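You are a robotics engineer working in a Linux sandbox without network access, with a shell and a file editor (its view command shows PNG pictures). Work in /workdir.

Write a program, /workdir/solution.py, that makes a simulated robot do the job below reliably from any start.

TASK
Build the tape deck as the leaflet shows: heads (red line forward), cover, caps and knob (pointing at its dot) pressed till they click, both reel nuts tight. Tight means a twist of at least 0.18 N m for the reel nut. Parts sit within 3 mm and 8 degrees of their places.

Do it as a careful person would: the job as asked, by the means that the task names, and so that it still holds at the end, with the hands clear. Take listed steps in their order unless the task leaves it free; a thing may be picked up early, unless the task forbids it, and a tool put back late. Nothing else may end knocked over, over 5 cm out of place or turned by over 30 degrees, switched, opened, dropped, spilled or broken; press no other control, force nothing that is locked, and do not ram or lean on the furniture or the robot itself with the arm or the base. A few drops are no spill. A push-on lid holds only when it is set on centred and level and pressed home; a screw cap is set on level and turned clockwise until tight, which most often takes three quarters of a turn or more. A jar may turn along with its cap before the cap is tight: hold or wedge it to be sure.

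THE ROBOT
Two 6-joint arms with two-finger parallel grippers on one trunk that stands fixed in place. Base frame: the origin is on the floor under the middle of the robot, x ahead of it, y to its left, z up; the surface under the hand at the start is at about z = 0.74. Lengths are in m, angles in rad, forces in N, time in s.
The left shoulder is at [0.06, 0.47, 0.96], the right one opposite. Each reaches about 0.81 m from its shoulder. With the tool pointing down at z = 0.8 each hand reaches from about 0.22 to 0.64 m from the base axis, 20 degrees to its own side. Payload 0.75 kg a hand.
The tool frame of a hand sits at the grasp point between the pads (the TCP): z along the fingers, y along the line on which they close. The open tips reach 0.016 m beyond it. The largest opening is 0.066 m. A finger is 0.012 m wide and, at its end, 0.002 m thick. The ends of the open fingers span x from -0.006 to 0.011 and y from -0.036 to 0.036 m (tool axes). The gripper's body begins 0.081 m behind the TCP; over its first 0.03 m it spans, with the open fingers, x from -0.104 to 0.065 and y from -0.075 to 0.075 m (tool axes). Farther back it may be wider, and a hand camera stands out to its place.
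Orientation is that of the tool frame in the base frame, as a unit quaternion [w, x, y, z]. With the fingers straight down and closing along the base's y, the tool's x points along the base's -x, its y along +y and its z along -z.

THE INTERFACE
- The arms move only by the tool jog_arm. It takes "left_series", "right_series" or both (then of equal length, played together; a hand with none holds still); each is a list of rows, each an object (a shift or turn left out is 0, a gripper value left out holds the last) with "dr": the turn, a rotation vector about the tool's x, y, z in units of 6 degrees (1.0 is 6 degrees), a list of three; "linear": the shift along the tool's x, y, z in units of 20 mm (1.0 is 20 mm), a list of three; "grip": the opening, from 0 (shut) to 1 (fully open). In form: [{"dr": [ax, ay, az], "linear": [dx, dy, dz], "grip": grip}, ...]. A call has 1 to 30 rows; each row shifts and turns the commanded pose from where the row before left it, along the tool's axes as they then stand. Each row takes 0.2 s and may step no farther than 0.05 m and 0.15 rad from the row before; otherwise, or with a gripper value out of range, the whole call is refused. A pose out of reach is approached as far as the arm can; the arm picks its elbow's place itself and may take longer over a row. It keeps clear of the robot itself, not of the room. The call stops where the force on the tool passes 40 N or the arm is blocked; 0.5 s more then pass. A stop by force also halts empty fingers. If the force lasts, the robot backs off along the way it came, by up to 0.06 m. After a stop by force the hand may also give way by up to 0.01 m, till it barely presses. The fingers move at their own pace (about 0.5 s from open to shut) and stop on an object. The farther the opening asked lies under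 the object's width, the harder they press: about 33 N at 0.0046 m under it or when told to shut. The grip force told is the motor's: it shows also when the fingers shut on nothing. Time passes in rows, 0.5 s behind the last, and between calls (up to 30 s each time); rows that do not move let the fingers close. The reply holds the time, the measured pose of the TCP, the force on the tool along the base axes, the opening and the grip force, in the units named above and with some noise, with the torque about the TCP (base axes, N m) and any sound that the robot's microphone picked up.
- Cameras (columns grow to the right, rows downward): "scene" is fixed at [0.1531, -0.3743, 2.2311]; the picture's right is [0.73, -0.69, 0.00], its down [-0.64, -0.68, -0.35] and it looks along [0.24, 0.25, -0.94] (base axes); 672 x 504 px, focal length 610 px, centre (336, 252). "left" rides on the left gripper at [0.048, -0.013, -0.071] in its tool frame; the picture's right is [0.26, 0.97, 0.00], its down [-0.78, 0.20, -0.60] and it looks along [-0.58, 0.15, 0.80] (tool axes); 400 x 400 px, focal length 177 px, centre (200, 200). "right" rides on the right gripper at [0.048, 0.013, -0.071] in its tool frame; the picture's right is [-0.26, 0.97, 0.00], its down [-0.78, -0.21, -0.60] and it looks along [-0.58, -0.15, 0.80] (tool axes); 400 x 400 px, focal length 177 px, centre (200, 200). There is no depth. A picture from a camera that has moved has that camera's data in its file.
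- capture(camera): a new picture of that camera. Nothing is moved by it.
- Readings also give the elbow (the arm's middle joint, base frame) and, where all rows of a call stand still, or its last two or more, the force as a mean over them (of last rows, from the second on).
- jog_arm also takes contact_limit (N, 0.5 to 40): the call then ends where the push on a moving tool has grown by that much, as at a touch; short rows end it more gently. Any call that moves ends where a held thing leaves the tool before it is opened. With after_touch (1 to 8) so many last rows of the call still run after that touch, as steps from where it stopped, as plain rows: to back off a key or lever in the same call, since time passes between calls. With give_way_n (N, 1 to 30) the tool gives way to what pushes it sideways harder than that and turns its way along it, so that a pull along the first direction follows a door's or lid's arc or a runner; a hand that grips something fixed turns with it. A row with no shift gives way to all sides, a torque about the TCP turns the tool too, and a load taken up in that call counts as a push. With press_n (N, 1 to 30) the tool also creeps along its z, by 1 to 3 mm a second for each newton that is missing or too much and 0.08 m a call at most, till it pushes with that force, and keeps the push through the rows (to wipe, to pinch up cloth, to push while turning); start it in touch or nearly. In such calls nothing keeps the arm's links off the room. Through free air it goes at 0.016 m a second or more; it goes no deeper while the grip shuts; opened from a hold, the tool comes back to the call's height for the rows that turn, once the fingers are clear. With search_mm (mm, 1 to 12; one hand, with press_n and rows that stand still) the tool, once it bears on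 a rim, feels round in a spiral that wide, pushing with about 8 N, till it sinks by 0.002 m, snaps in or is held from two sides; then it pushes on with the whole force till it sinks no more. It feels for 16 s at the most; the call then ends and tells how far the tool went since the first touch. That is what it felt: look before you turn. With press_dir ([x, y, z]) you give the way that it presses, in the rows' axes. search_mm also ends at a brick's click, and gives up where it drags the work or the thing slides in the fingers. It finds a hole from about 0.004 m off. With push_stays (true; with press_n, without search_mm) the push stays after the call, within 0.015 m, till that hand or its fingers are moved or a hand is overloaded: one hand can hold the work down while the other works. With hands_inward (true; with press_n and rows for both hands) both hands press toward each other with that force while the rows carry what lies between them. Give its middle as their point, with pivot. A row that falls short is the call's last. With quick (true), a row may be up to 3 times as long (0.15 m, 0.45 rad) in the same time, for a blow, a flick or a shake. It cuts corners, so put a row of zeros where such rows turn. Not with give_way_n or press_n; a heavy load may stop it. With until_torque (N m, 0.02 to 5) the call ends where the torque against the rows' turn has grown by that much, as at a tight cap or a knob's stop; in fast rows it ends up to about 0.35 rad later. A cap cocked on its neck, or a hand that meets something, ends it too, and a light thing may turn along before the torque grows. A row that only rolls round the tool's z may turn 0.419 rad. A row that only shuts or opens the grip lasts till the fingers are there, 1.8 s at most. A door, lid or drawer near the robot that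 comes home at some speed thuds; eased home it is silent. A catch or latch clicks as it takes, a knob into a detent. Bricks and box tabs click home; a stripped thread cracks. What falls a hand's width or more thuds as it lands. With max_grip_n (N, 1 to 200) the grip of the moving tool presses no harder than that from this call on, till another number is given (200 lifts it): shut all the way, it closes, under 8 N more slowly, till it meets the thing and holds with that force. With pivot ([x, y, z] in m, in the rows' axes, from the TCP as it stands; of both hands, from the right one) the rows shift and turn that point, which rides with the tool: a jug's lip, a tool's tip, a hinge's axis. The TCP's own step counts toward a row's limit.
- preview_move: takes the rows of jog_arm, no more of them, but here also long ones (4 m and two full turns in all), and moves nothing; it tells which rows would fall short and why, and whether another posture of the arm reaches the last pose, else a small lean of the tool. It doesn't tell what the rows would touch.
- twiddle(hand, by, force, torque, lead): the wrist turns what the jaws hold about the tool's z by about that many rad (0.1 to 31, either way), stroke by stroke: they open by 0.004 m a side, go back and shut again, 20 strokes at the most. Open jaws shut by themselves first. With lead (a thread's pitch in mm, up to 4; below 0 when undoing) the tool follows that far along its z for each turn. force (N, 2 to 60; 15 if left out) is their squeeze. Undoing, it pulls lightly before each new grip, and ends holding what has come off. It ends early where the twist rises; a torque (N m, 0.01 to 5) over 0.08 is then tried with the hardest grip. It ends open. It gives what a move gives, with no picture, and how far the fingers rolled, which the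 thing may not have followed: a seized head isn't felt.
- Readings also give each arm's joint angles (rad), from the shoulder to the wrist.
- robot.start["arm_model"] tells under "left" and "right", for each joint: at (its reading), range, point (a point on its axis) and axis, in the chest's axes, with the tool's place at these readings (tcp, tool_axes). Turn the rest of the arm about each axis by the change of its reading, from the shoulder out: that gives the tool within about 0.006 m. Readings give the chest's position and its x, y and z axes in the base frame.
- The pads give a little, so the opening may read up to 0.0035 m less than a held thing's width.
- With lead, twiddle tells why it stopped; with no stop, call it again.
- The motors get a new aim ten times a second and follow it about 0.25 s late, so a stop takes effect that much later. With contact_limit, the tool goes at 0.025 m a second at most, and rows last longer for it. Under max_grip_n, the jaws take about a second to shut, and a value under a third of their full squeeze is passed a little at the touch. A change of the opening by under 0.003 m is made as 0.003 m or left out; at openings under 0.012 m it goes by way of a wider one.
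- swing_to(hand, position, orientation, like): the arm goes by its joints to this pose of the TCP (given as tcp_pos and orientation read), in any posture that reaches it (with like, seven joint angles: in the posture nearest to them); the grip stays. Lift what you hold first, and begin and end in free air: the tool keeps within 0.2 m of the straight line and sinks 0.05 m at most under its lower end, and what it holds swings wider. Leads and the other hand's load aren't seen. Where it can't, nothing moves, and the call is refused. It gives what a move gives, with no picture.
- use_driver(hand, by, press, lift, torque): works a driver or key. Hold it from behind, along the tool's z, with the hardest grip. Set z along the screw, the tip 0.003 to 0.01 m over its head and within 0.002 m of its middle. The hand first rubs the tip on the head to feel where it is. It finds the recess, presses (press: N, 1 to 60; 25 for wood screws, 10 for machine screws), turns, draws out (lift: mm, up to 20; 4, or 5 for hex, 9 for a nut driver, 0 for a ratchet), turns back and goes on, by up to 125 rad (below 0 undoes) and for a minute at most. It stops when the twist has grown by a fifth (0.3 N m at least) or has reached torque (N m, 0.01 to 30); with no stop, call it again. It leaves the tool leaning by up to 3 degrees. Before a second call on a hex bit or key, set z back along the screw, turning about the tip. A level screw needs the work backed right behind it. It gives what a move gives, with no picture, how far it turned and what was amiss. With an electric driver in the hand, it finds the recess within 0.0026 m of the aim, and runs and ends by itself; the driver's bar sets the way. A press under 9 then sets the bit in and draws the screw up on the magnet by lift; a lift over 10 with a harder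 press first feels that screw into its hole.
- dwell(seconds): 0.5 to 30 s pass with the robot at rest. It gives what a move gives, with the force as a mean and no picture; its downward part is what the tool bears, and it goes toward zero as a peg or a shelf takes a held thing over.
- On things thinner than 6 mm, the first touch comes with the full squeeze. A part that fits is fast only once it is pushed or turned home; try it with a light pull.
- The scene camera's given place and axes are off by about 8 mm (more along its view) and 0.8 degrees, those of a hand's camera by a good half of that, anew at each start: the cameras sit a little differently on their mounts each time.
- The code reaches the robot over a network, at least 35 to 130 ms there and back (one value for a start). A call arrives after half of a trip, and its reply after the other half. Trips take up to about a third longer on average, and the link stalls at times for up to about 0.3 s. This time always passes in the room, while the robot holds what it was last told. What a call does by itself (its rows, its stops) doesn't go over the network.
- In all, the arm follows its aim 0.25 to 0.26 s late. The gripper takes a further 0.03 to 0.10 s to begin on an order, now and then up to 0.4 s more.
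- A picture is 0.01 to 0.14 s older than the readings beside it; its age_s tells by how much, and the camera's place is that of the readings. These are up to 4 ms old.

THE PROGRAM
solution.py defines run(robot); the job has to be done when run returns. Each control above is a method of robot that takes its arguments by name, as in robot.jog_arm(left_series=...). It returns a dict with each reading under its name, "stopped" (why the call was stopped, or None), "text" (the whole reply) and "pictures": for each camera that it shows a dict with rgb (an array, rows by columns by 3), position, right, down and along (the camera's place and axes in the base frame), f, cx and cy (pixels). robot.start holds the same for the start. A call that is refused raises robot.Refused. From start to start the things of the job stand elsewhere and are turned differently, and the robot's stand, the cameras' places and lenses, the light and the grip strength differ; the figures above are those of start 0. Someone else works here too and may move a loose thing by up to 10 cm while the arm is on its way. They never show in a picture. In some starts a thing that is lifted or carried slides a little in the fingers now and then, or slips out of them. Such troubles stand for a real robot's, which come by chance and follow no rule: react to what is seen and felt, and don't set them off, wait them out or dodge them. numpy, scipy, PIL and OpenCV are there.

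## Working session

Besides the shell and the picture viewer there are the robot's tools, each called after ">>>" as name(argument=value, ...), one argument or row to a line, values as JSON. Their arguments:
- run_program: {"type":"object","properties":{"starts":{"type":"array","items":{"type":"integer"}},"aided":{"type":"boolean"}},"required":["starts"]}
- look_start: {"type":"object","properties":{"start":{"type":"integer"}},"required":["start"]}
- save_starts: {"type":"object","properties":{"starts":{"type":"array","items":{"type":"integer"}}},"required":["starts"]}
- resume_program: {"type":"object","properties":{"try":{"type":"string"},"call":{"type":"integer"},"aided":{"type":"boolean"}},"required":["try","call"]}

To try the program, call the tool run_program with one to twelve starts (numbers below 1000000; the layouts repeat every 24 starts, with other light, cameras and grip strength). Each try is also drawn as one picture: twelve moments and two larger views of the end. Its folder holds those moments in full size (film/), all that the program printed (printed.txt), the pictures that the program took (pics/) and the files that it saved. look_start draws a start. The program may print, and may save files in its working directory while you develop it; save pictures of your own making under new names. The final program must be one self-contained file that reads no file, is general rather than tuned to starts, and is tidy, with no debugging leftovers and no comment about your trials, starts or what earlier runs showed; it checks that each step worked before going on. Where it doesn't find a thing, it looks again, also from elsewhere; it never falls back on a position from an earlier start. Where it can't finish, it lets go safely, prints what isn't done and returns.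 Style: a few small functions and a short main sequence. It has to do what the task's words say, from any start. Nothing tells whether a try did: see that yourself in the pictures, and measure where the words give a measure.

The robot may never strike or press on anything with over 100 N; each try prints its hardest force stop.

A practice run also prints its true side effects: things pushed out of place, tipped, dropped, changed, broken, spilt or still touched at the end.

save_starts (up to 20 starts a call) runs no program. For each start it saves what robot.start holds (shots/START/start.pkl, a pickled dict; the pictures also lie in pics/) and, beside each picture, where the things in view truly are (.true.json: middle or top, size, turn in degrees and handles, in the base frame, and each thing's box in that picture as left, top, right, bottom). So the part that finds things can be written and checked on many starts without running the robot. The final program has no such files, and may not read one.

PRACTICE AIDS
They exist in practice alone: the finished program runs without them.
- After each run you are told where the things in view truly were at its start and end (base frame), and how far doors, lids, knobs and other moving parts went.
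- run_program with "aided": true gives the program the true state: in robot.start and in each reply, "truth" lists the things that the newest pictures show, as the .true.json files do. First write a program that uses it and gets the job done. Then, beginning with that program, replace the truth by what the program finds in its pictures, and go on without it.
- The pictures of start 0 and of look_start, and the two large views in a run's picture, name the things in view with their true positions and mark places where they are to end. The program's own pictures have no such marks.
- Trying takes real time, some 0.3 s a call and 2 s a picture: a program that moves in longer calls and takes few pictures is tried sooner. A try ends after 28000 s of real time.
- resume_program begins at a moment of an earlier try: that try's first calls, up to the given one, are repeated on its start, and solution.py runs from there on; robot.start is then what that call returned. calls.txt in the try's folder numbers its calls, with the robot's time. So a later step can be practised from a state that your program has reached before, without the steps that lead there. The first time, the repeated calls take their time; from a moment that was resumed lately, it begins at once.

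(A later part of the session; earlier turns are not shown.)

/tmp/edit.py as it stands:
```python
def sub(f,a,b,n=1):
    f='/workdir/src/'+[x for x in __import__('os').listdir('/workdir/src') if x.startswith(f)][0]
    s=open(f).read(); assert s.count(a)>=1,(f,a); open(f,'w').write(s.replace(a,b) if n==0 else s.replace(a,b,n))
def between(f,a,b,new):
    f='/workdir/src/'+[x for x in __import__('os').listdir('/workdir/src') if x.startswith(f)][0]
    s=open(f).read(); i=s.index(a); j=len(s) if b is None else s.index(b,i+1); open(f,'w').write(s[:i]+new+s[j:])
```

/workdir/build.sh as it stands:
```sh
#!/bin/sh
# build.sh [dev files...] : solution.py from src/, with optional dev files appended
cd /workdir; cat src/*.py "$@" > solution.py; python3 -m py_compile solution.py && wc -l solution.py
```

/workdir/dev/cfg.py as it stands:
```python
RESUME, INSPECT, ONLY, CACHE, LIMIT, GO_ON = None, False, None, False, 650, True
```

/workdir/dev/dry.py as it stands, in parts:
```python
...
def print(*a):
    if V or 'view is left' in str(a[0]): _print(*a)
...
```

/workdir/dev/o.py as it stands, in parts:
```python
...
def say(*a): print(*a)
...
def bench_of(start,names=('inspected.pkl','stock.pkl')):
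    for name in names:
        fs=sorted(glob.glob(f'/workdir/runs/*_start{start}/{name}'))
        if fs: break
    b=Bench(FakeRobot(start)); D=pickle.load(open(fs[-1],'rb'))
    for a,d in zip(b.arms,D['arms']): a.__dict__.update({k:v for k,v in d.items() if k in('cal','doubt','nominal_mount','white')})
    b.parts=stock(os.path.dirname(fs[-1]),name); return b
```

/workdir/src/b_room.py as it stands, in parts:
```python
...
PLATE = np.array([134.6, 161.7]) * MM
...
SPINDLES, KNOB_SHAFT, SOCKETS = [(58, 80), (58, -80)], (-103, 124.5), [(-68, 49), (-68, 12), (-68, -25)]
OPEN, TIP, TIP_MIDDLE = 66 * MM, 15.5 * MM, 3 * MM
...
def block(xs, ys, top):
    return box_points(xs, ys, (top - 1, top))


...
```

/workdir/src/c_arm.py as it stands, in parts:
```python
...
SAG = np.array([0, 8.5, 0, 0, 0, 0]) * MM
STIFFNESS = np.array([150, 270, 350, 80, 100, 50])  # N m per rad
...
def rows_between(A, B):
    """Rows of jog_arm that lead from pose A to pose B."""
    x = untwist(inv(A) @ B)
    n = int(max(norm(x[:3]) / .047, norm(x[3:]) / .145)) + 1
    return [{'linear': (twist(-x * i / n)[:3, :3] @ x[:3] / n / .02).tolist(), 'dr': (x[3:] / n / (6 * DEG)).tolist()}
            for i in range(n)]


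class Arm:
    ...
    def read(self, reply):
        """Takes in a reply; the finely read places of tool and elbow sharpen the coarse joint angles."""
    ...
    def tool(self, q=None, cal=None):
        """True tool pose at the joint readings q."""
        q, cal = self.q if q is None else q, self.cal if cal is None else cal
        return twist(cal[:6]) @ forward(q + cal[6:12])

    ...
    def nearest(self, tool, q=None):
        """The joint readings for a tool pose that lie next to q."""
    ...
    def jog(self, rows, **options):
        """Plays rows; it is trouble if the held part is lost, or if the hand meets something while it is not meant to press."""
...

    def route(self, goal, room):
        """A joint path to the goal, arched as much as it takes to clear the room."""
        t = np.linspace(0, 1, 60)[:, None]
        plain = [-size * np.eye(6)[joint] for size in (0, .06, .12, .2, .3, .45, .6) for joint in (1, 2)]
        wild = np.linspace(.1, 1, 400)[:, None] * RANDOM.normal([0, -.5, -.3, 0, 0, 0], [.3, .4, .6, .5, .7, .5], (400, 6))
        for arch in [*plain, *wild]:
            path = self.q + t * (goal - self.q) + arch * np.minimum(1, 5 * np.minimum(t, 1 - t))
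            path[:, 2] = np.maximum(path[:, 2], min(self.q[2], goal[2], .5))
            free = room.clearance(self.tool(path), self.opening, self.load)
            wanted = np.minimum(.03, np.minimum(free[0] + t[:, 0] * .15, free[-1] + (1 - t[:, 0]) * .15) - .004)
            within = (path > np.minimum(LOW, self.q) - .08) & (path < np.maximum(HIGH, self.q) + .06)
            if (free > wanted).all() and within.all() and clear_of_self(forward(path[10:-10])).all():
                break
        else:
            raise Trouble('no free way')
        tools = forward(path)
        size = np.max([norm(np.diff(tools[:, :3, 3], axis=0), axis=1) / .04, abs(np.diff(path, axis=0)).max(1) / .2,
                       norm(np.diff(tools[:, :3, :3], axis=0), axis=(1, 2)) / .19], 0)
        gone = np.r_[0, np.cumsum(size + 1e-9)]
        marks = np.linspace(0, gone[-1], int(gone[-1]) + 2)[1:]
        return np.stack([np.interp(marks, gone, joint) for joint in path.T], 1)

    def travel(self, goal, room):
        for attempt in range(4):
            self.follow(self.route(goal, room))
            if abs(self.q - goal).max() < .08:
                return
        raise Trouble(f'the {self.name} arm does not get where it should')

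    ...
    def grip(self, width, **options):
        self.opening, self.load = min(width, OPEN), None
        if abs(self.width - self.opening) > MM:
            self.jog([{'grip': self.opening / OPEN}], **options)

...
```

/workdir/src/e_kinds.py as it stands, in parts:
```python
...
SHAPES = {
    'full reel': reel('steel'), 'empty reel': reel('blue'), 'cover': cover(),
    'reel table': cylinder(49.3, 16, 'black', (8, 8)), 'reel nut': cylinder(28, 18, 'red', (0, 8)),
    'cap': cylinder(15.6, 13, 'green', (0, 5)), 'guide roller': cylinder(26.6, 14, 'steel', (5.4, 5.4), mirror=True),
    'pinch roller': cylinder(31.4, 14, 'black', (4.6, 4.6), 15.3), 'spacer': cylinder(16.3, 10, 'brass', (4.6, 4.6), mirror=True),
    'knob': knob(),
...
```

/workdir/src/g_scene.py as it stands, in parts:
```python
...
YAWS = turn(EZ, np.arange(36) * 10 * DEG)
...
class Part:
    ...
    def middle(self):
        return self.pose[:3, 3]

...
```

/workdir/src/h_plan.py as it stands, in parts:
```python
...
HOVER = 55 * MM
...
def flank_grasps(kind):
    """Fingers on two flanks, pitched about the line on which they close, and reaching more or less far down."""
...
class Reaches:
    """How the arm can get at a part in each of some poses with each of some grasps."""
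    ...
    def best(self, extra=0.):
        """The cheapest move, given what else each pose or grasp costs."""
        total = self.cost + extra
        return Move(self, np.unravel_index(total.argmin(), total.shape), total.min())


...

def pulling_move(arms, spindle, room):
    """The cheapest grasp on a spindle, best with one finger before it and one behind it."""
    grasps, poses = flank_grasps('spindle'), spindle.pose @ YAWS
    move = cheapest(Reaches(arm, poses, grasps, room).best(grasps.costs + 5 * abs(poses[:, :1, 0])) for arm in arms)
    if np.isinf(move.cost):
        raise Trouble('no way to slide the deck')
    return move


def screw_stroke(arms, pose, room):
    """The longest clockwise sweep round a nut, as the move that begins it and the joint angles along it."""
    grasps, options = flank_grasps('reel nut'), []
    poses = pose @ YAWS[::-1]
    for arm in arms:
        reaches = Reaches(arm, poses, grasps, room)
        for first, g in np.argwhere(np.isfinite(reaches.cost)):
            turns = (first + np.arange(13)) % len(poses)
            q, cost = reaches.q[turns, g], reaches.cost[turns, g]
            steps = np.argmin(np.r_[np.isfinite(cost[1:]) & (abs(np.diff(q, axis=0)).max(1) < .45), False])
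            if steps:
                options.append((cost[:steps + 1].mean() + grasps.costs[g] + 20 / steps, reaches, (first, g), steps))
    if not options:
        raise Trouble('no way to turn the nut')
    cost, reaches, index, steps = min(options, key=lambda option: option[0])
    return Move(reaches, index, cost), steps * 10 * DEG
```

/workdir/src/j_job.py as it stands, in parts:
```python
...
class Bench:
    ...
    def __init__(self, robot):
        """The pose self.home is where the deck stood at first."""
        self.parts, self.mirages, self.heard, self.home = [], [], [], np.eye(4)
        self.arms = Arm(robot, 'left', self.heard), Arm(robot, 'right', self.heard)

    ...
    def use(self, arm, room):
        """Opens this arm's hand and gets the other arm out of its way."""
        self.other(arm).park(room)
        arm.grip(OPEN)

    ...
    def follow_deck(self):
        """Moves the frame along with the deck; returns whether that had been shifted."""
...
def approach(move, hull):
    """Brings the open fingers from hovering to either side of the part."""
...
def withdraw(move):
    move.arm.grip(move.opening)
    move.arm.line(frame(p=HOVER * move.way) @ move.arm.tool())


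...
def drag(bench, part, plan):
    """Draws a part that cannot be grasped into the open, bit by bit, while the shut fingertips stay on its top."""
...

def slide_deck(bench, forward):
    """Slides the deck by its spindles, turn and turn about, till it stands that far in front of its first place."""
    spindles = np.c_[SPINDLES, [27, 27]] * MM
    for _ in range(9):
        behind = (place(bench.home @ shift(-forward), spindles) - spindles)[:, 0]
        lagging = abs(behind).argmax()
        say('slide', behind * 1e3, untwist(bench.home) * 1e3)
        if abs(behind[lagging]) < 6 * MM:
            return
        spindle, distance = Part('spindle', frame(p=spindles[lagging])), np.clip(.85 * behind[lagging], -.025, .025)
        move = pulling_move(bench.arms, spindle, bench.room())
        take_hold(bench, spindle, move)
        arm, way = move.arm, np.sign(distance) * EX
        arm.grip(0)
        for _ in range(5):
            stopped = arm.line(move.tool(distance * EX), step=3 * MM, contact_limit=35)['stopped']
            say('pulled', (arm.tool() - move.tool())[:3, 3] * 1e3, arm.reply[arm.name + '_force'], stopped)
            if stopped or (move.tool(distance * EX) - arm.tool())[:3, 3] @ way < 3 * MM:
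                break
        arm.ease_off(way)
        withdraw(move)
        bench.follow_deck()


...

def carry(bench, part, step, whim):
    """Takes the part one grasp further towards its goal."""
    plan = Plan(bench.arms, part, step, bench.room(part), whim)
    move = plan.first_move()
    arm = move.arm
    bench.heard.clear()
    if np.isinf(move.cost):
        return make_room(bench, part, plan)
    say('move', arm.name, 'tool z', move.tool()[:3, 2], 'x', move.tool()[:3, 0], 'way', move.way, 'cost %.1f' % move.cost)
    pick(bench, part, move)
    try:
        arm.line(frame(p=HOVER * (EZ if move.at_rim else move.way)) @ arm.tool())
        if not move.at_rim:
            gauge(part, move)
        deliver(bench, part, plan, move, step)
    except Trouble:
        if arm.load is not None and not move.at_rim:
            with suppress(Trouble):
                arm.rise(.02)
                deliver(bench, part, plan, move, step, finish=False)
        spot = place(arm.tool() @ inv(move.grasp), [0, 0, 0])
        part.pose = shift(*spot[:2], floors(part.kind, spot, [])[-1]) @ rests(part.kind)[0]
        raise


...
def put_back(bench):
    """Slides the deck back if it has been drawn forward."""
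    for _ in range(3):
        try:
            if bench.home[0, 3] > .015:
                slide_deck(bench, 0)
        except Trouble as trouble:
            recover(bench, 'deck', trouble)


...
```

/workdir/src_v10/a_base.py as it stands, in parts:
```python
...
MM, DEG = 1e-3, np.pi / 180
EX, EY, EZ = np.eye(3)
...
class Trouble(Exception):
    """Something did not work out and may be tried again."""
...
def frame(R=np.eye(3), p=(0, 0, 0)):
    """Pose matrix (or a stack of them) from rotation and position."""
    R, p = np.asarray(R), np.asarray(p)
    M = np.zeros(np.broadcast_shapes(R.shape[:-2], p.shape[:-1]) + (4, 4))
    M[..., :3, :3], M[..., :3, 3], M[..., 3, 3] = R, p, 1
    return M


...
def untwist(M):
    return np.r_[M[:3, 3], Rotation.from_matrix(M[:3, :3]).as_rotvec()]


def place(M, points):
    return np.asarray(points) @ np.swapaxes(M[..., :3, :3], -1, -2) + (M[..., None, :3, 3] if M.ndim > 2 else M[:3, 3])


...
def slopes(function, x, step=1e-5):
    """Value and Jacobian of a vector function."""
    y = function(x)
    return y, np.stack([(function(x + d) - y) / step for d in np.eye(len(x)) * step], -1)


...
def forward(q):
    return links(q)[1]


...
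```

```bash
cd /workdir && grep -h -E "slide|pulled|at grasp|deck" runs/032_start65/dev.txt | cut -c1-170 | sed -n 1,40p; cat dev/o.py; cat dev/hooks.py
```

```text
  20    45 at grasp, miss in tool [ 1.37 -0.94  0.22  0.98  7.19  0.96]
  50   109 at grasp, miss in tool [ 0.44 -0.02  0.51  0.41  0.68 -7.13]
  78   161 at grasp, miss in tool [ 0.1   0.07  0.25 -2.03  2.56 -0.47]
 110   230 at grasp, miss in tool [-0.03 -0.33  0.67  1.12 -1.19  0.36]
 134   276 slide [-40. -40.] [0. 0. 0. 0. 0. 0.]
 142   296 at grasp, miss in tool [ 0.28 -1.1  -0.96 -2.92  1.88 -7.07]
 144   300 pulled [-1.48  7.42  2.93] [26.8, -16.5, 0.4] None
 145   302 pulled [-40.84  -4.51  -5.6 ] [-3.4, 2.0, -0.5] stopped in row 5 (left hand): the held thing left the tool; the commanded pose is now the measured one
 151   313 deck 1.00 [-0.04  0.06 -0.   -0.    0.   -2.07]
 151   313 slide [-40. -40.] [0. 0. 0. 0. 0. 0.]
 162   334 at grasp, miss in tool [-3.15 -1.83  0.43  7.7  -5.44 -0.5 ]
 164   337 pulled [-1.77  9.56 -0.1 ] [21.5, -12.9, -6.5] None
 165   339 pulled [-36.01  -4.87  -6.17] [-1.9, 0.1, 0.0] stopped in row 3 (left hand): the held thing left the tool; the commanded pose is now the measured one
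 171   350 deck 1.00 [ 0.31  0.18 -0.   -0.    0.   -1.9 ]
 171   350 slide [-40. -40.] [0. 0. 0. 0. 0. 0.]
 180   367 at grasp, miss in tool [ 0.6  -1.21 -1.41  5.74  1.03 -2.18]
 182   371 pulled [-1.92  4.84  1.94] [-0.3, 0.4, -3.6] stopped in row 10 (left hand): the force on the tool changed by as much as was asked; the commanded pose now lies 
 188   382 deck 1.00 [ 0.59 -0.56 -0.   -0.    0.01 -5.86]
 188   382 slide [-40. -40.] [0. 0. 0. 0. 0. 0.]
 197   400 at grasp, miss in tool [ 1.06  0.3  -0.4  -3.35  1.85 -2.23]
 199   403 pulled [-1.67  1.67 -0.04] [0.9, -1.3, -2.8] stopped in row 8 (left hand): the force on the tool changed by as much as was asked; the commanded pose now lies o
 205   414 deck 1.00 [ 0.89 -0.99 -0.   -0.    0.01 -6.2 ]
 205   414 slide [-38.61 -39.6 ] [ 0.89 -0.99 -0.   -0.    0.01 -6.2 ]
 213   426 at grasp, miss in tool [-1.61 -1.1   2.17  7.9  -3.98  3.95]
 215   430 pulled [-0.98 -2.45 -2.46] [0.5, -0.1, -2.7] stopped in row 9 (right hand): the force on the tool changed by as much as was asked; the commanded pose now lies 
 221   436 deck 1.00 [ 0.5   0.72  0.    0.   -0.    2.98]
 221   436 slide [-38.61 -39.6 ] [ 0.89 -0.99 -0.   -0.    0.01 -6.2 ]
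 227   445 at grasp, miss in tool [ 0.57  0.11 -1.09 -4.07 -0.52  5.  ]
 229   449 pulled [-1.53 -0.93  1.92] [0.7, 0.6, -3.7] stopped in row 9 (right hand): the force on the tool changed by as much as was asked; the commanded pose now lies o
 235   455 deck 1.00 [ 0.36  0.72  0.    0.   -0.    4.52]
 235   455 slide [-38.61 -39.6 ] [ 0.89 -0.99 -0.   -0.    0.01 -6.2 ]
 243   468 at grasp, miss in tool [ 0.06 -0.48 -0.3   4.64  0.95  0.1 ]
 245   472 pulled [-1.38 -1.16  0.01] [1.7, 1.5, -4.7] stopped in row 10 (right hand): the force on the tool changed by as much as was asked; the commanded pose now lies 
 251   478 deck 1.00 [ 0.19  0.94  0.    0.   -0.    3.49]
 251   478 slide [-38.61 -39.6 ] [ 0.89 -0.99 -0.   -0.    0.01 -6.2 ]
 257   487 at grasp, miss in tool [-1.56  1.33  1.    5.71 -5.68  5.74]
 259   491 pulled [-1.87 -2.14 -1.67] [0.7, 0.7, -4.5] stopped in row 10 (right hand): the force on the tool changed by as much as was asked; the commanded pose now lies 
 265   497 deck 1.00 [ 0.42  0.9   0.    0.   -0.    5.56]
 265   497 slide [-38.61 -39.6 ] [ 0.89 -0.99 -0.   -0.    0.01 -6.2 ]
 272   508 at grasp, miss in tool [-0.25  0.02 -0.82 -2.2   2.47  2.45]
import os,glob,json,pickle,time,sys,copy
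from PIL import Image
for _f in sorted(glob.glob('/workdir/src/*.py')): exec(compile(open(_f).read(),_f,'exec'))
np.set_printoptions(precision=3, suppress=True, linewidth=220)
def say(*a): print(*a)
class FakeRobot:
    def __init__(s,n): s.start=pickle.load(open(f'/workdir/shots/{n%24}/start.pkl','rb'))
def loadrun(run,start=None,own=False):
    d=glob.glob(f'/workdir/runs/{run:03d}_start{"*" if start is None else start}')[0] if isinstance(run,int) else run
    D=pickle.load(open(d+'/dump.pkl','rb')); n=int(d.split('start')[-1].split('_')[0]); arms={}
    for k,v in D['arms'].items():
        a=arms[k]=Arm(FakeRobot(n),k,[]); a.cal,a.doubt,a.nominal_mount=v['cal'],v['doubt'],v['nominal_mount']
    pics=[]
    for i,p in enumerate(D['pics']):
        a=arms[p['arm']]; a.q,a.width=p['q'],p['width']; c=a.cal
        if own: a.cal=p['cal']
        P=Picture(a,dict(rgb=p['rgb'],f=p['f'],cx=200,cy=200)); P.tag=p['tag']; P.index=i; P.cal0=p['cal']; pics.append(P); a.cal=c
    return arms,pics,D
def truth(n): return json.load(open(glob.glob(f'/workdir/shots/{n%24}/pics/*scene*.true.json')[0]))['things']
def montage(ims, cols, name='/tmp/m.png'):
    h = max(i.shape[0] for i in ims); w = max(i.shape[1] for i in ims)
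    W = np.zeros((h * ((len(ims) + cols - 1) // cols), w * cols, 3), np.uint8)
    for k, i in enumerate(ims): W[k // cols * h:k // cols * h + i.shape[0], k % cols * w:k % cols * w + i.shape[1]] = i
    Image.fromarray(W).save(name)
def overlay(p,pts=(),k=1,text='',centre=None,rad=None,size=200,gamma=1):
    if centre is None: A=np.array([[k,0,(k-1)/2],[0,k,(k-1)/2.]]); n=int(400*k)
    else:
        Y=place(p.view,np.array(centre)); u=p.pixels(Y); k=size/2/(rad/norm(Y)*p.focal*(norm(Y)/Y[2])**1.5); n=size; A=np.array([[k,0,n/2-k*u[0]],[0,k,n/2-k*u[1]]])
    im=cv2.warpAffine(255*(p.rgb/255)**gamma,A,(n,n),flags=cv2.INTER_CUBIC).clip(0,255).astype(np.uint8)
    for X,c in zip(pts,[(255,0,255),(0,255,255),(0,255,0),(255,255,0)]*20):
        X=np.asarray(X)
        if not len(X): continue
        uv=X if X.shape[-1]==2 else p.project(X)
        for u in np.clip(uv@A[:,:2].T+A[:,2],-99,3000): cv2.circle(im,np.int32(u*16),11,c,-1,cv2.LINE_AA,4)
    cv2.putText(im,str(text),(3,13),0,.45,(255,255,0),1); return im

_loadrun=loadrun
def loadrun(run,start=None,own=False):
    arms,pics,D=_loadrun(run,start,own)
    for p,d in zip(pics,D['pics']): p.truth=d.get('truth')
    for a in arms.values(): a.white=D['arms'][a.name].get('white') if D['arms'][a.name].get('white') is not None else plate_colour([p for p in pics if p.arm is a][:8]) if any(p.arm is a for p in pics) else None
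    return arms,pics,D

NAME={'roller spacer':'spacer','roller cap':'cap','head cover':'cover'}
def seen_edges(shape,M,p):
    E=shape.edges; eye=place(inv(M),p.camera[:3,3]); f=lambda n:((eye-E[:,:3])*n).sum(1)>0
    a,b=f(E[:,6:9]),f(E[:,9:12]); return place(M,E[(a^b)|(a&b&(E[:,12]>0)),:3])
def marks(shape,M,p):
    o=[np.zeros((0,3))]; eye=place(inv(M),p.camera[:3,3])
    for k,S in shape.spots.items():
        if k in('red','steel') and k!=shape.paint: o.append(place(M,S[(S[:,6]>0)&(((eye-S[:,:3])*S[:,3:6]).sum(1)>0),:3]))
    if 'green' in shape.spots and shape.paint!='green': o.append(place(M,[[0,0,-.018]]))
    return np.concatenate(o)
def show(shape,M,p,text='',size=160,gamma=.8):
    return overlay(p,[seen_edges(shape,M,p),marks(shape,M,p)],text=text,centre=M[:3,3],rad=shape.size.max()*.6+.012,size=size,gamma=gamma)

def ortho(pics,z=TABLE,cell=.002,xr=(-.28,.42),yr=(-.62,.68)):
    x,y=np.meshgrid(np.arange(xr[1],xr[0],-cell),np.arange(yr[1],yr[0],-cell),indexing='ij'); P=np.stack([x,y,0*x+z],-1); A=0;W=1e-12
    for p in pics:
        uv=p.project(P); d=p.camera[:3,3]-P; w=sample(p.free,uv)*(d[...,2]/norm(d,axis=-1))**30*(place(p.view,P)[...,2]>.02)
        A=A+sample(p.rgb,uv)*w[...,None]; W=W+w
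    return np.uint8(np.clip(A/W[...,None],0,255))

def runfolder(run,start): return glob.glob(f'/workdir/runs/{run:03d}_start{start}*')[0]
def metas(run,start):
    f=open(runfolder(run,start)+'/meta.pkl','rb'); o=[]
    while True:
        try: o.append(pickle.load(f))
        except Exception: return o
class Run:
    def __init__(s,run,start):
        s.dir=runfolder(run,start); s.meta=metas(run,start); s.pics={m['n']:m for m in s.meta if m.get('pic')}; s.files=dict(zip(s.pics,sorted(glob.glob(s.dir+'/pics/*.png'),key=lambda f:int(os.path.basename(f).split('_')[0]))[-len(s.pics):])); s.robot=FakeRobot(start); s.arms={k:Arm(s.robot,k,[]) for k in('left','right')}
    def pic(s,n):
        m=s.pics[n]; a=copy.copy(s.arms[m['arm']]); a.cal,a.nominal_mount,a.q,a.width,a.white=m['cal'],m['mount'],m['q'],m['width'],m['white']
        P=Picture(a,dict(rgb=np.array(Image.open(s.files[n]).convert('RGB')),f=m['f'],cx=200,cy=200)); P.n=n; P.by=m['by']; P.truth=m['truth']; return P
    def by(s,word): return [n for n,m in s.pics.items() if word in m['by']]

def note(**k): pass
def stock(d,name='stock.pkl'):
    D=pickle.load(open(getattr(d,'dir',d)+'/'+name,'rb')); o=[]
    for d in D['parts']: p=Part(d['kind'],d['pose'],d['score']); p.__dict__.update(d); o.append(p)
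    return o
def bench_of(start,names=('inspected.pkl','stock.pkl')):
    for name in names:
        fs=sorted(glob.glob(f'/workdir/runs/*_start{start}/{name}'))
        if fs: break
    b=Bench(FakeRobot(start)); D=pickle.load(open(fs[-1],'rb'))
    for a,d in zip(b.arms,D['arms']): a.__dict__.update({k:v for k,v in d.items() if k in('cal','doubt','nominal_mount','white')})
    b.parts=stock(os.path.dirname(fs[-1]),name); return b


# ==== development hooks
import pickle, time, sys, glob, os, traceback
np.set_printoptions(precision=2, suppress=True, linewidth=220)
_log = open('dev.txt', 'w'); _calls = open('jog.txt', 'w'); _meta = open('meta.pkl', 'wb'); _state = dict(n=0, clock=0, truth=None)
def say(*a): print('%4d %5.0f' % (_state['n'], _state['clock']), *a, file=_log, flush=True)
def note(**k): pickle.dump(dict(k, n=_state['n']), _meta); _meta.flush()
class Proxy:
    def __init__(self, robot): self.robot, self.start, self.Refused = robot, robot.start, robot.Refused
    def __getattr__(self, name):
        def call(**k):
            if _state['clock'] > _state.get('limit', 1e9): raise TimeoutError('dev time limit')
            r = getattr(self.robot, name)(**k); _state['n'] += 1; _state['clock'] = r.get('clock', _state['clock']); _state['truth'] = r.get('truth'); return r
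        return call
_snap = Arm.snap
def _snap2(self):
    p = _snap(self); p.n = _state['n']
    note(pic=True, arm=self.name, q=p.q, width=p.width, f=p.focal, cal=self.cal, mount=self.nominal_mount, white=getattr(self, 'white', None), by=sys._getframe(1).f_code.co_name + '<' + sys._getframe(2).f_code.co_name, truth=_state['truth'])
    return p
Arm.snap = _snap2
_jog = Arm.jog
def _jog2(self, rows, **o):
    try: r = _jog(self, rows, **o)
    except Trouble: _logjog(self, self.reply, rows, o); raise
    _logjog(self, r, rows, o); return r
def _logjog(self, r, rows, o):
    o = {k: v for k, v in o.items() if k not in ('press_dir', 'pivot')}
    print(_state['n'], r['clock'], self.name[0], sys._getframe(2).f_code.co_name, len(rows), o or '', r['stopped'] or '', 'q', np.round(self.q * 1e3).astype(int), 'tip', place(self.tool(), [TIP_MIDDLE, 0, TIP]) * 1e3, 'w %.1f' % (self.width * 1e3), 'F', r[self.name + '_force'], 'T', r[self.name + '_ft_torque'], 'G', r[self.name + '_grip_force'],
          '|', ' / '.join(l for l in r['text'].split('\n') if not l.startswith(('left_', 'right_', 'chest', 'clock'))), file=_calls, flush=True)
Arm.jog = _jog2
def _signature(rgb): return cv2.resize(np.float32(rgb), (32, 24), interpolation=cv2.INTER_AREA)
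def save(job, name):
    pickle.dump(dict(sig=_state.get('sig'), n=_state['n'], arms=[{k: v for k, v in a.__dict__.items() if k in ('cal', 'doubt', 'nominal_mount', 'white', 'lag', 'opening', 'load', 'q', 'width')} for a in job.arms],
                     parts=[{k: v for k, v in p.__dict__.items() if k != 'shape'} for p in job.parts]), open(name, 'wb'))
def load(job, D, moving=False):
    for a, d in zip(job.arms, D['arms']): a.__dict__.update({k: v for k, v in d.items() if moving or k in ('cal', 'doubt', 'nominal_mount', 'white')})
    job.parts = []
    for d in D['parts']: p = Part(d['kind'], d['pose'], d['score']); p.__dict__.update(d); job.parts.append(p)
def begin(robot):
    """A job after its survey, from an earlier run of this start if there is one."""
    sig = _signature(robot.start['pictures']['scene']['rgb']); job = Bench(Proxy(robot))
    for f in sorted(glob.glob('/workdir/runs/*/inspected.pkl'))[::-1] * CACHE + sorted(glob.glob('/workdir/runs/*/stock.pkl'))[::-1] * CACHE:
        g = os.path.dirname(f) + '/pics/000_scene.png'
        if os.path.exists(g) and abs(_signature(cv2.imread(g)[..., ::-1]) - sig).mean() < .7:
            D = pickle.load(open(f, 'rb'))
            load(job, D); say('loaded', f); _state['start'] = int(f.split('start')[-1].split('/')[0])
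            for a in job.arms: a.park(job.room())
            return job
    job.survey(); save(job, 'stock.pkl'); return job
_print = print
def print(*a, **k):
    if 'file' in k: _print(*a, **k)
    else: say('PRINT', *a)
```

```bash
cd /workdir && cat > /tmp/e1.py <<'EOF'
exec(open('/workdir/dev/edit.py').read())
sub('c_', '''    def route(self, goal, room):''', '''    def pull(self, goal, force):
        """Sets the aim so that the tool pulls with that force as long as it is held back at the goal."""
        aim = self.nearest(goal) + force @ slopes(lambda q: self.tool(q)[:3, 3], self.q)[1] / STIFFNESS
        self.jog(rows_between(forward(self.q + self.lag - SAG), forward(aim - SAG)) + [{}])
        self.lag = aim - self.q

    def route(self, goal, room):''')
between('h_', 'def pulling_move(', 'def screw_stroke(', '''def pulling_move(arm, spindle, room):
    """The cheapest grasp low on a spindle, best with one finger before it and one behind it."""
    grasps, poses = flank_grasps('spindle'), frame(p=np.r_[spindle, 15] * MM) @ YAWS
    move = Reaches(arm, poses, grasps, room).best(3 * grasps.costs + 5 * abs(poses[:, :1, 0]))
    if np.isinf(move.cost):
        raise Trouble('no way to slide the deck')
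    return move


''')
between('j_', 'def slide_deck(', 'def carry(', '''def haul(moves, distance):
    """Both hands draw what they hold that far along x, no harder than it takes."""
    force, gone, way = 8., 0., np.sign(distance) * EX
    for _ in range(24):
        for move in moves:
            move.arm.pull(move.tool(gone * way), force * way)
        before, gone = gone, np.mean([(move.arm.tool() - move.tool())[:3, 3] @ way for move in moves])
        say('hauled', '%.1f N' % force, *[a for m in moves for a in ((m.arm.tool() - m.tool())[:3, 3] * 1e3, m.arm.reply[m.arm.name + '_force'], '%.1f' % (m.arm.width * 1e3))])
        force = min(force + 4 - .6 * (gone - before) / MM, 32)
        if gone > abs(distance) - 3 * MM:
            break


def slide_deck(bench, distance):
    """Slides the deck that far back, or forward; it is heavy, so each hand takes one of its spindles."""
    room, start = bench.room(more=[block((-140, 140), (-6, 6), 400)]), bench.home[0, 3]
    moves = [pulling_move(arm, spindle, room) for arm, spindle in zip(bench.arms, SPINDLES)]
    for arm in bench.arms:
        bench.use(arm, bench.room())
    for move in moves:
        say('pull with', move.arm.name, 'tool z', move.tool()[:3, 2], 'y', move.tool()[:3, 1], 'cost %.1f' % move.cost)
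        move.arm.travel(move.arm.nearest(move.tool(HOVER * EZ), move.q), room)
        approach(move, SHAPES['spindle'].hull)
        move.arm.grip(0)
    with suppress(Trouble):
        haul(moves, distance)
    for move in moves:
        move.arm.jog([{}])
        move.arm.pull(move.arm.tool(), np.zeros(3))
    for move in moves:
        withdraw(move)
    bench.follow_deck()
    bench.drawn += bench.home[0, 3] - start
    say('slid', bench.drawn * 1e3, untwist(bench.home) * 1e3)


def make_room(bench, part, plan, step):
    """Frees a part that cannot be grasped: the deck is drawn away from one close behind it, any other is drawn out."""
    in_line = [p for p in bench.parts if abs(p.middle[1]) < PLATE[1] + .03 and p.middle[2] < 0]
    leeway = -PLATE[0] - bench.room().edge - .01 - max([.01] + [p.shape.size[0] for p in in_line if p.middle[0] < 0])
    if part in in_line and part.middle[0] > PLATE[0] and leeway > .015 and step.goal[0, 3] < 0:
        slide_deck(bench, -min(leeway, .04))
    else:
        drag(bench, part, plan)


''')
sub('j_', 'return make_room(bench, part, plan)', 'return make_room(bench, part, plan, step)')
sub('j_', '''        """The pose self.home is where the deck stood at first."""
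        self.parts, self.mirages, self.heard, self.home = [], [], [], np.eye(4)''', '''        """The pose self.home is where the deck stood at first; self.drawn is how far the hands have slid it forward."""
        self.parts, self.mirages, self.heard, self.home, self.drawn = [], [], [], np.eye(4), 0.''')
sub('j_', '''            if bench.home[0, 3] > .015:
                slide_deck(bench, 0)''', '''            if bench.drawn > .015:
                slide_deck(bench, bench.drawn)''')
EOF
python3 /tmp/e1.py && cat > /tmp/t.py <<'EOF'
exec(open('/workdir/dev/o.py').read())
b=bench_of(65); room=b.room(more=[block((-140, 140), (-6, 6), 400)])
for arm,s in zip(b.arms,SPINDLES):
    m=pulling_move(arm,s,room); T=m.tool(); print(arm.name,m.cost,'z',T[:3,2],'y',T[:3,1],'tip',place(T,[TIP_MIDDLE,0,TIP])*1e3,m.q,m.opening)
    J=slopes(lambda q: arm.tool(q)[:3,3],m.q)[1]; print(J/STIFFNESS@J.T*1e3)
EOF
export OMP_NUM_THREADS=1 OPENBLAS_NUM_THREADS=1; python3 /tmp/t.py; grep -n "def spot_deck" -A22 src/d_calib.py
```

```text
left 0.521537405797034 z [-0.    -0.609 -0.793] y [-1.  0.  0.] tip [58.    75.739  9.447] [-0.585  0.974  0.889 -0.632  1.011 -1.864] 0.024
[[ 1.808  1.256  0.463]
 [ 1.256  1.801 -0.471]
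 [ 0.463 -0.471  1.981]]
right 0.1277622226502142 z [ 0.     0.259 -0.966] y [ 1. -0.  0.] tip [ 58.    -78.188   8.239] [0.548 0.844 1.013 0.222 1.158 1.945] 0.024
[[ 1.353 -0.941  0.438]
 [-0.941  1.956  0.368]
 [ 0.438  0.368  1.547]]
106:def spot_deck(picture):
107-    """Shift of the white plate with its dark head block from where the calibration has it."""
108-    cell = 5 * MM
109-    x, y = np.meshgrid(np.arange(-90, 91) * cell, np.arange(-110, 111) * cell, indexing='ij')
110-    uv = picture.project(np.stack([x, y, 0 * x], -1))
111-    blue, seen = sample(picture.rgb.min(2), uv), sample(picture.free, uv)
112-    white = (np.clip(blue / np.percentile(blue[seen > .5], 95), .3, .7) - .5) * seen
113-    x, y = x[55:-55, 70:-70], y[55:-55, 70:-70]
114-    pattern = np.where((abs(x) < PLATE[0]) & (abs(y) < PLATE[1]), 1., -1.5)
115-    pattern[(abs(x + .068) < .02) & (abs(y - .012) < .058)] = -3
116-    score = cv2.filter2D(np.float32(white), -1, np.float32(pattern), borderType=cv2.BORDER_CONSTANT)
117-    return np.r_[(np.unravel_index(score.argmax(), score.shape) - np.array([90, 110])) * cell, 0]
118-
119-
120-def find_deck(arm, room):
121-    """Finds the deck from high above; returns the picture and the calibration that was assumed before."""
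122-    for side, ahead in ((0, 0), (0, -.08), (.12, 0), (-.12, 0), (0, .08)):
123-        middle = arm.shoulder - arm.cal[:3]
124-        arm.travel(arm.aim_camera(np.array([ahead, side, 0]), .42, room), room)
125-        picture = arm.snap()
126-        arm.guess_deck(middle + spot_deck(picture))
127-        prior = arm.cal, arm.doubt
128-        if calibrate(arm, [picture], prior, (20, 16, 12, 8, 5, 3, 3)) > .6:
```

```bash
cd /workdir && cat > dev/exp9.py <<'EOF'
ONLY = {65: [5, 6, 8, 9], 75: [5, 6, 8, 9], 88: [5, 6, 8, 9]}
CACHE, LIMIT = True, 600
EOF
./build.sh dev/hooks.py dev/cfg.py dev/exp8.py dev/exp9.py
```

```text
2197 solution.py
```

>>> run_program(
  starts=[65,75],
)

```text
start 65: the program ran to its end; ended at 1413 s after 1093 calls; force stops 0; side effects: none; picture: runs/033_start65/film.png
truly, at the start (base frame, m): reel table middle [0.634, 0.353, 0.748], turned 153.0 degrees; full reel middle [0.583, 0.24, 0.782], turned -136.0 degrees; reel table middle [0.29, -0.308, 0.748], turned 108.0 degrees; empty reel middle [0.579, -0.343, 0.782], turned -63.0 degrees; roller spacer middle [0.397, 0.367, 0.745], turned 43.0 degrees; roller spacer middle [0.28, -0.077, 0.745], turned -41.0 degrees; roller spacer middle [0.333, 0.398, 0.745], turned -53.0 degrees; pinch roller middle [0.307, -0.388, 0.747], turned -12.0 degrees; reel nut middle [0.411, -0.445, 0.761], turned -151.0 degrees; reel nut middle [0.457, -0.505, 0.749], turned -50.0 degrees; roller cap middle [0.354, -0.282, 0.758], turned 46.0 degrees; roller cap middle [0.356, -0.324, 0.758], turned -129.0 degrees; roller cap middle [0.328, -0.514, 0.746], turned 39.0 degrees; erase head middle [0.524, 0.155, 0.75], turned 97.0 degrees; record head middle [0.492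, 0.403, 0.75], turned -155.0 degrees; play head middle [0.495, 0.252, 0.75], turned 85.0 degrees
truly, at the end (base frame, m): reel table middle [0.634, 0.353, 0.748], turned 153.0 degrees; full reel middle [0.583, 0.24, 0.782], turned -136.0 degrees; reel table middle [0.29, -0.308, 0.748], turned 108.0 degrees; empty reel middle [0.579, -0.343, 0.782], turned -63.0 degrees; roller spacer middle [0.431, -0.188, 0.82], turned 23.0 degrees; roller spacer middle [0.431, 0.088, 0.82], turned -79.0 degrees; guide roller middle [0.557, -0.425, 0.747], turned 36.0 degrees; roller spacer middle [0.333, 0.398, 0.745], turned -53.0 degrees; pinch roller middle [0.307, -0.388, 0.747], turned -12.0 degrees; reel nut middle [0.411, -0.445, 0.761], turned -151.0 degrees; reel nut middle [0.457, -0.505, 0.749], turned -50.0 degrees; roller cap middle [0.354, -0.282, 0.758], turned 46.0 degrees; roller cap middle [0.356, -0.324, 0.758], turned -129.0 degrees; roller cap middle [0.328, -0.514, 0.746], turned 39.0 degrees; erase head middle [0.524, 0.155, 0.75], turned 97.0 degrees; record head middle [0.492, 0.403, 0.75], turned -155.0 degrees
FAILED 8 dev time limit
FAILED 9 dev time limit

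start 75: the program ran to its end; ended at 1292 s after 885 calls; force stops 0; side effects: none; picture: runs/033_start75/film.png
truly, at the start (base frame, m): reel table middle [0.673, 0.21, 0.748], turned 75.0 degrees; full reel middle [0.515, 0.185, 0.782], turned -115.0 degrees; reel table middle [0.617, -0.497, 0.748], turned 166.0 degrees; empty reel middle [0.501, -0.393, 0.782], turned -50.0 degrees; roller spacer middle [0.249, -0.044, 0.745], turned 59.0 degrees; guide roller middle [0.598, -0.195, 0.747], turned -178.0 degrees; roller spacer middle [0.577, 0.33, 0.745], turned 148.0 degrees; guide roller middle [0.265, -0.489, 0.747], turned -5.0 degrees; roller spacer middle [0.267, 0.21, 0.745], turned -16.0 degrees; pinch roller middle [0.411, -0.324, 0.759], turned -116.0 degrees; reel nut middle [0.233, -0.438, 0.749], turned -175.0 degrees; reel nut middle [0.345, -0.559, 0.749], turned -151.0 degrees; roller cap middle [0.246, -0.295, 0.746], turned 178.0 degrees; roller cap middle [0.306, -0.368, 0.758], turned -115.0 degrees; roller cap middle [0.234, -0.373, 0.746], turned 1.0 degrees; erase head middle [0.439, 0.191, 0.75], turned 33.0 degrees
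truly, at the end (base frame, m): reel table middle [0.673, 0.21, 0.748], turned 75.0 degrees; full reel middle [0.515, 0.185, 0.782], turned -115.0 degrees; reel table middle [0.617, -0.497, 0.748], turned 166.0 degrees; empty reel middle [0.501, -0.393, 0.782], turned -50.0 degrees; roller spacer middle [0.372, 0.039, 0.82], turned 65.0 degrees; guide roller middle [0.373, -0.237, 0.832], turned -176.0 degrees; roller spacer middle [0.577, 0.33, 0.745], turned 148.0 degrees; guide roller middle [0.265, -0.489, 0.747], turned -5.0 degrees; roller spacer middle [0.374, -0.237, 0.82], turned -68.0 degrees; pinch roller middle [0.411, -0.324, 0.759], turned -116.0 degrees; reel nut middle [0.233, -0.438, 0.749], turned -175.0 degrees; reel nut middle [0.345, -0.559, 0.749], turned -151.0 degrees; roller cap middle [0.246, -0.295, 0.746], turned 178.0 degrees; roller cap middle [0.306, -0.368, 0.758], turned -115.0 degrees; roller cap middle [0.234, -0.373, 0.746], turned 1.0 degrees; erase head middle [0.439, 0.191, 0.75], turned 33.0 degrees
FAILED 8 dev time limit
```

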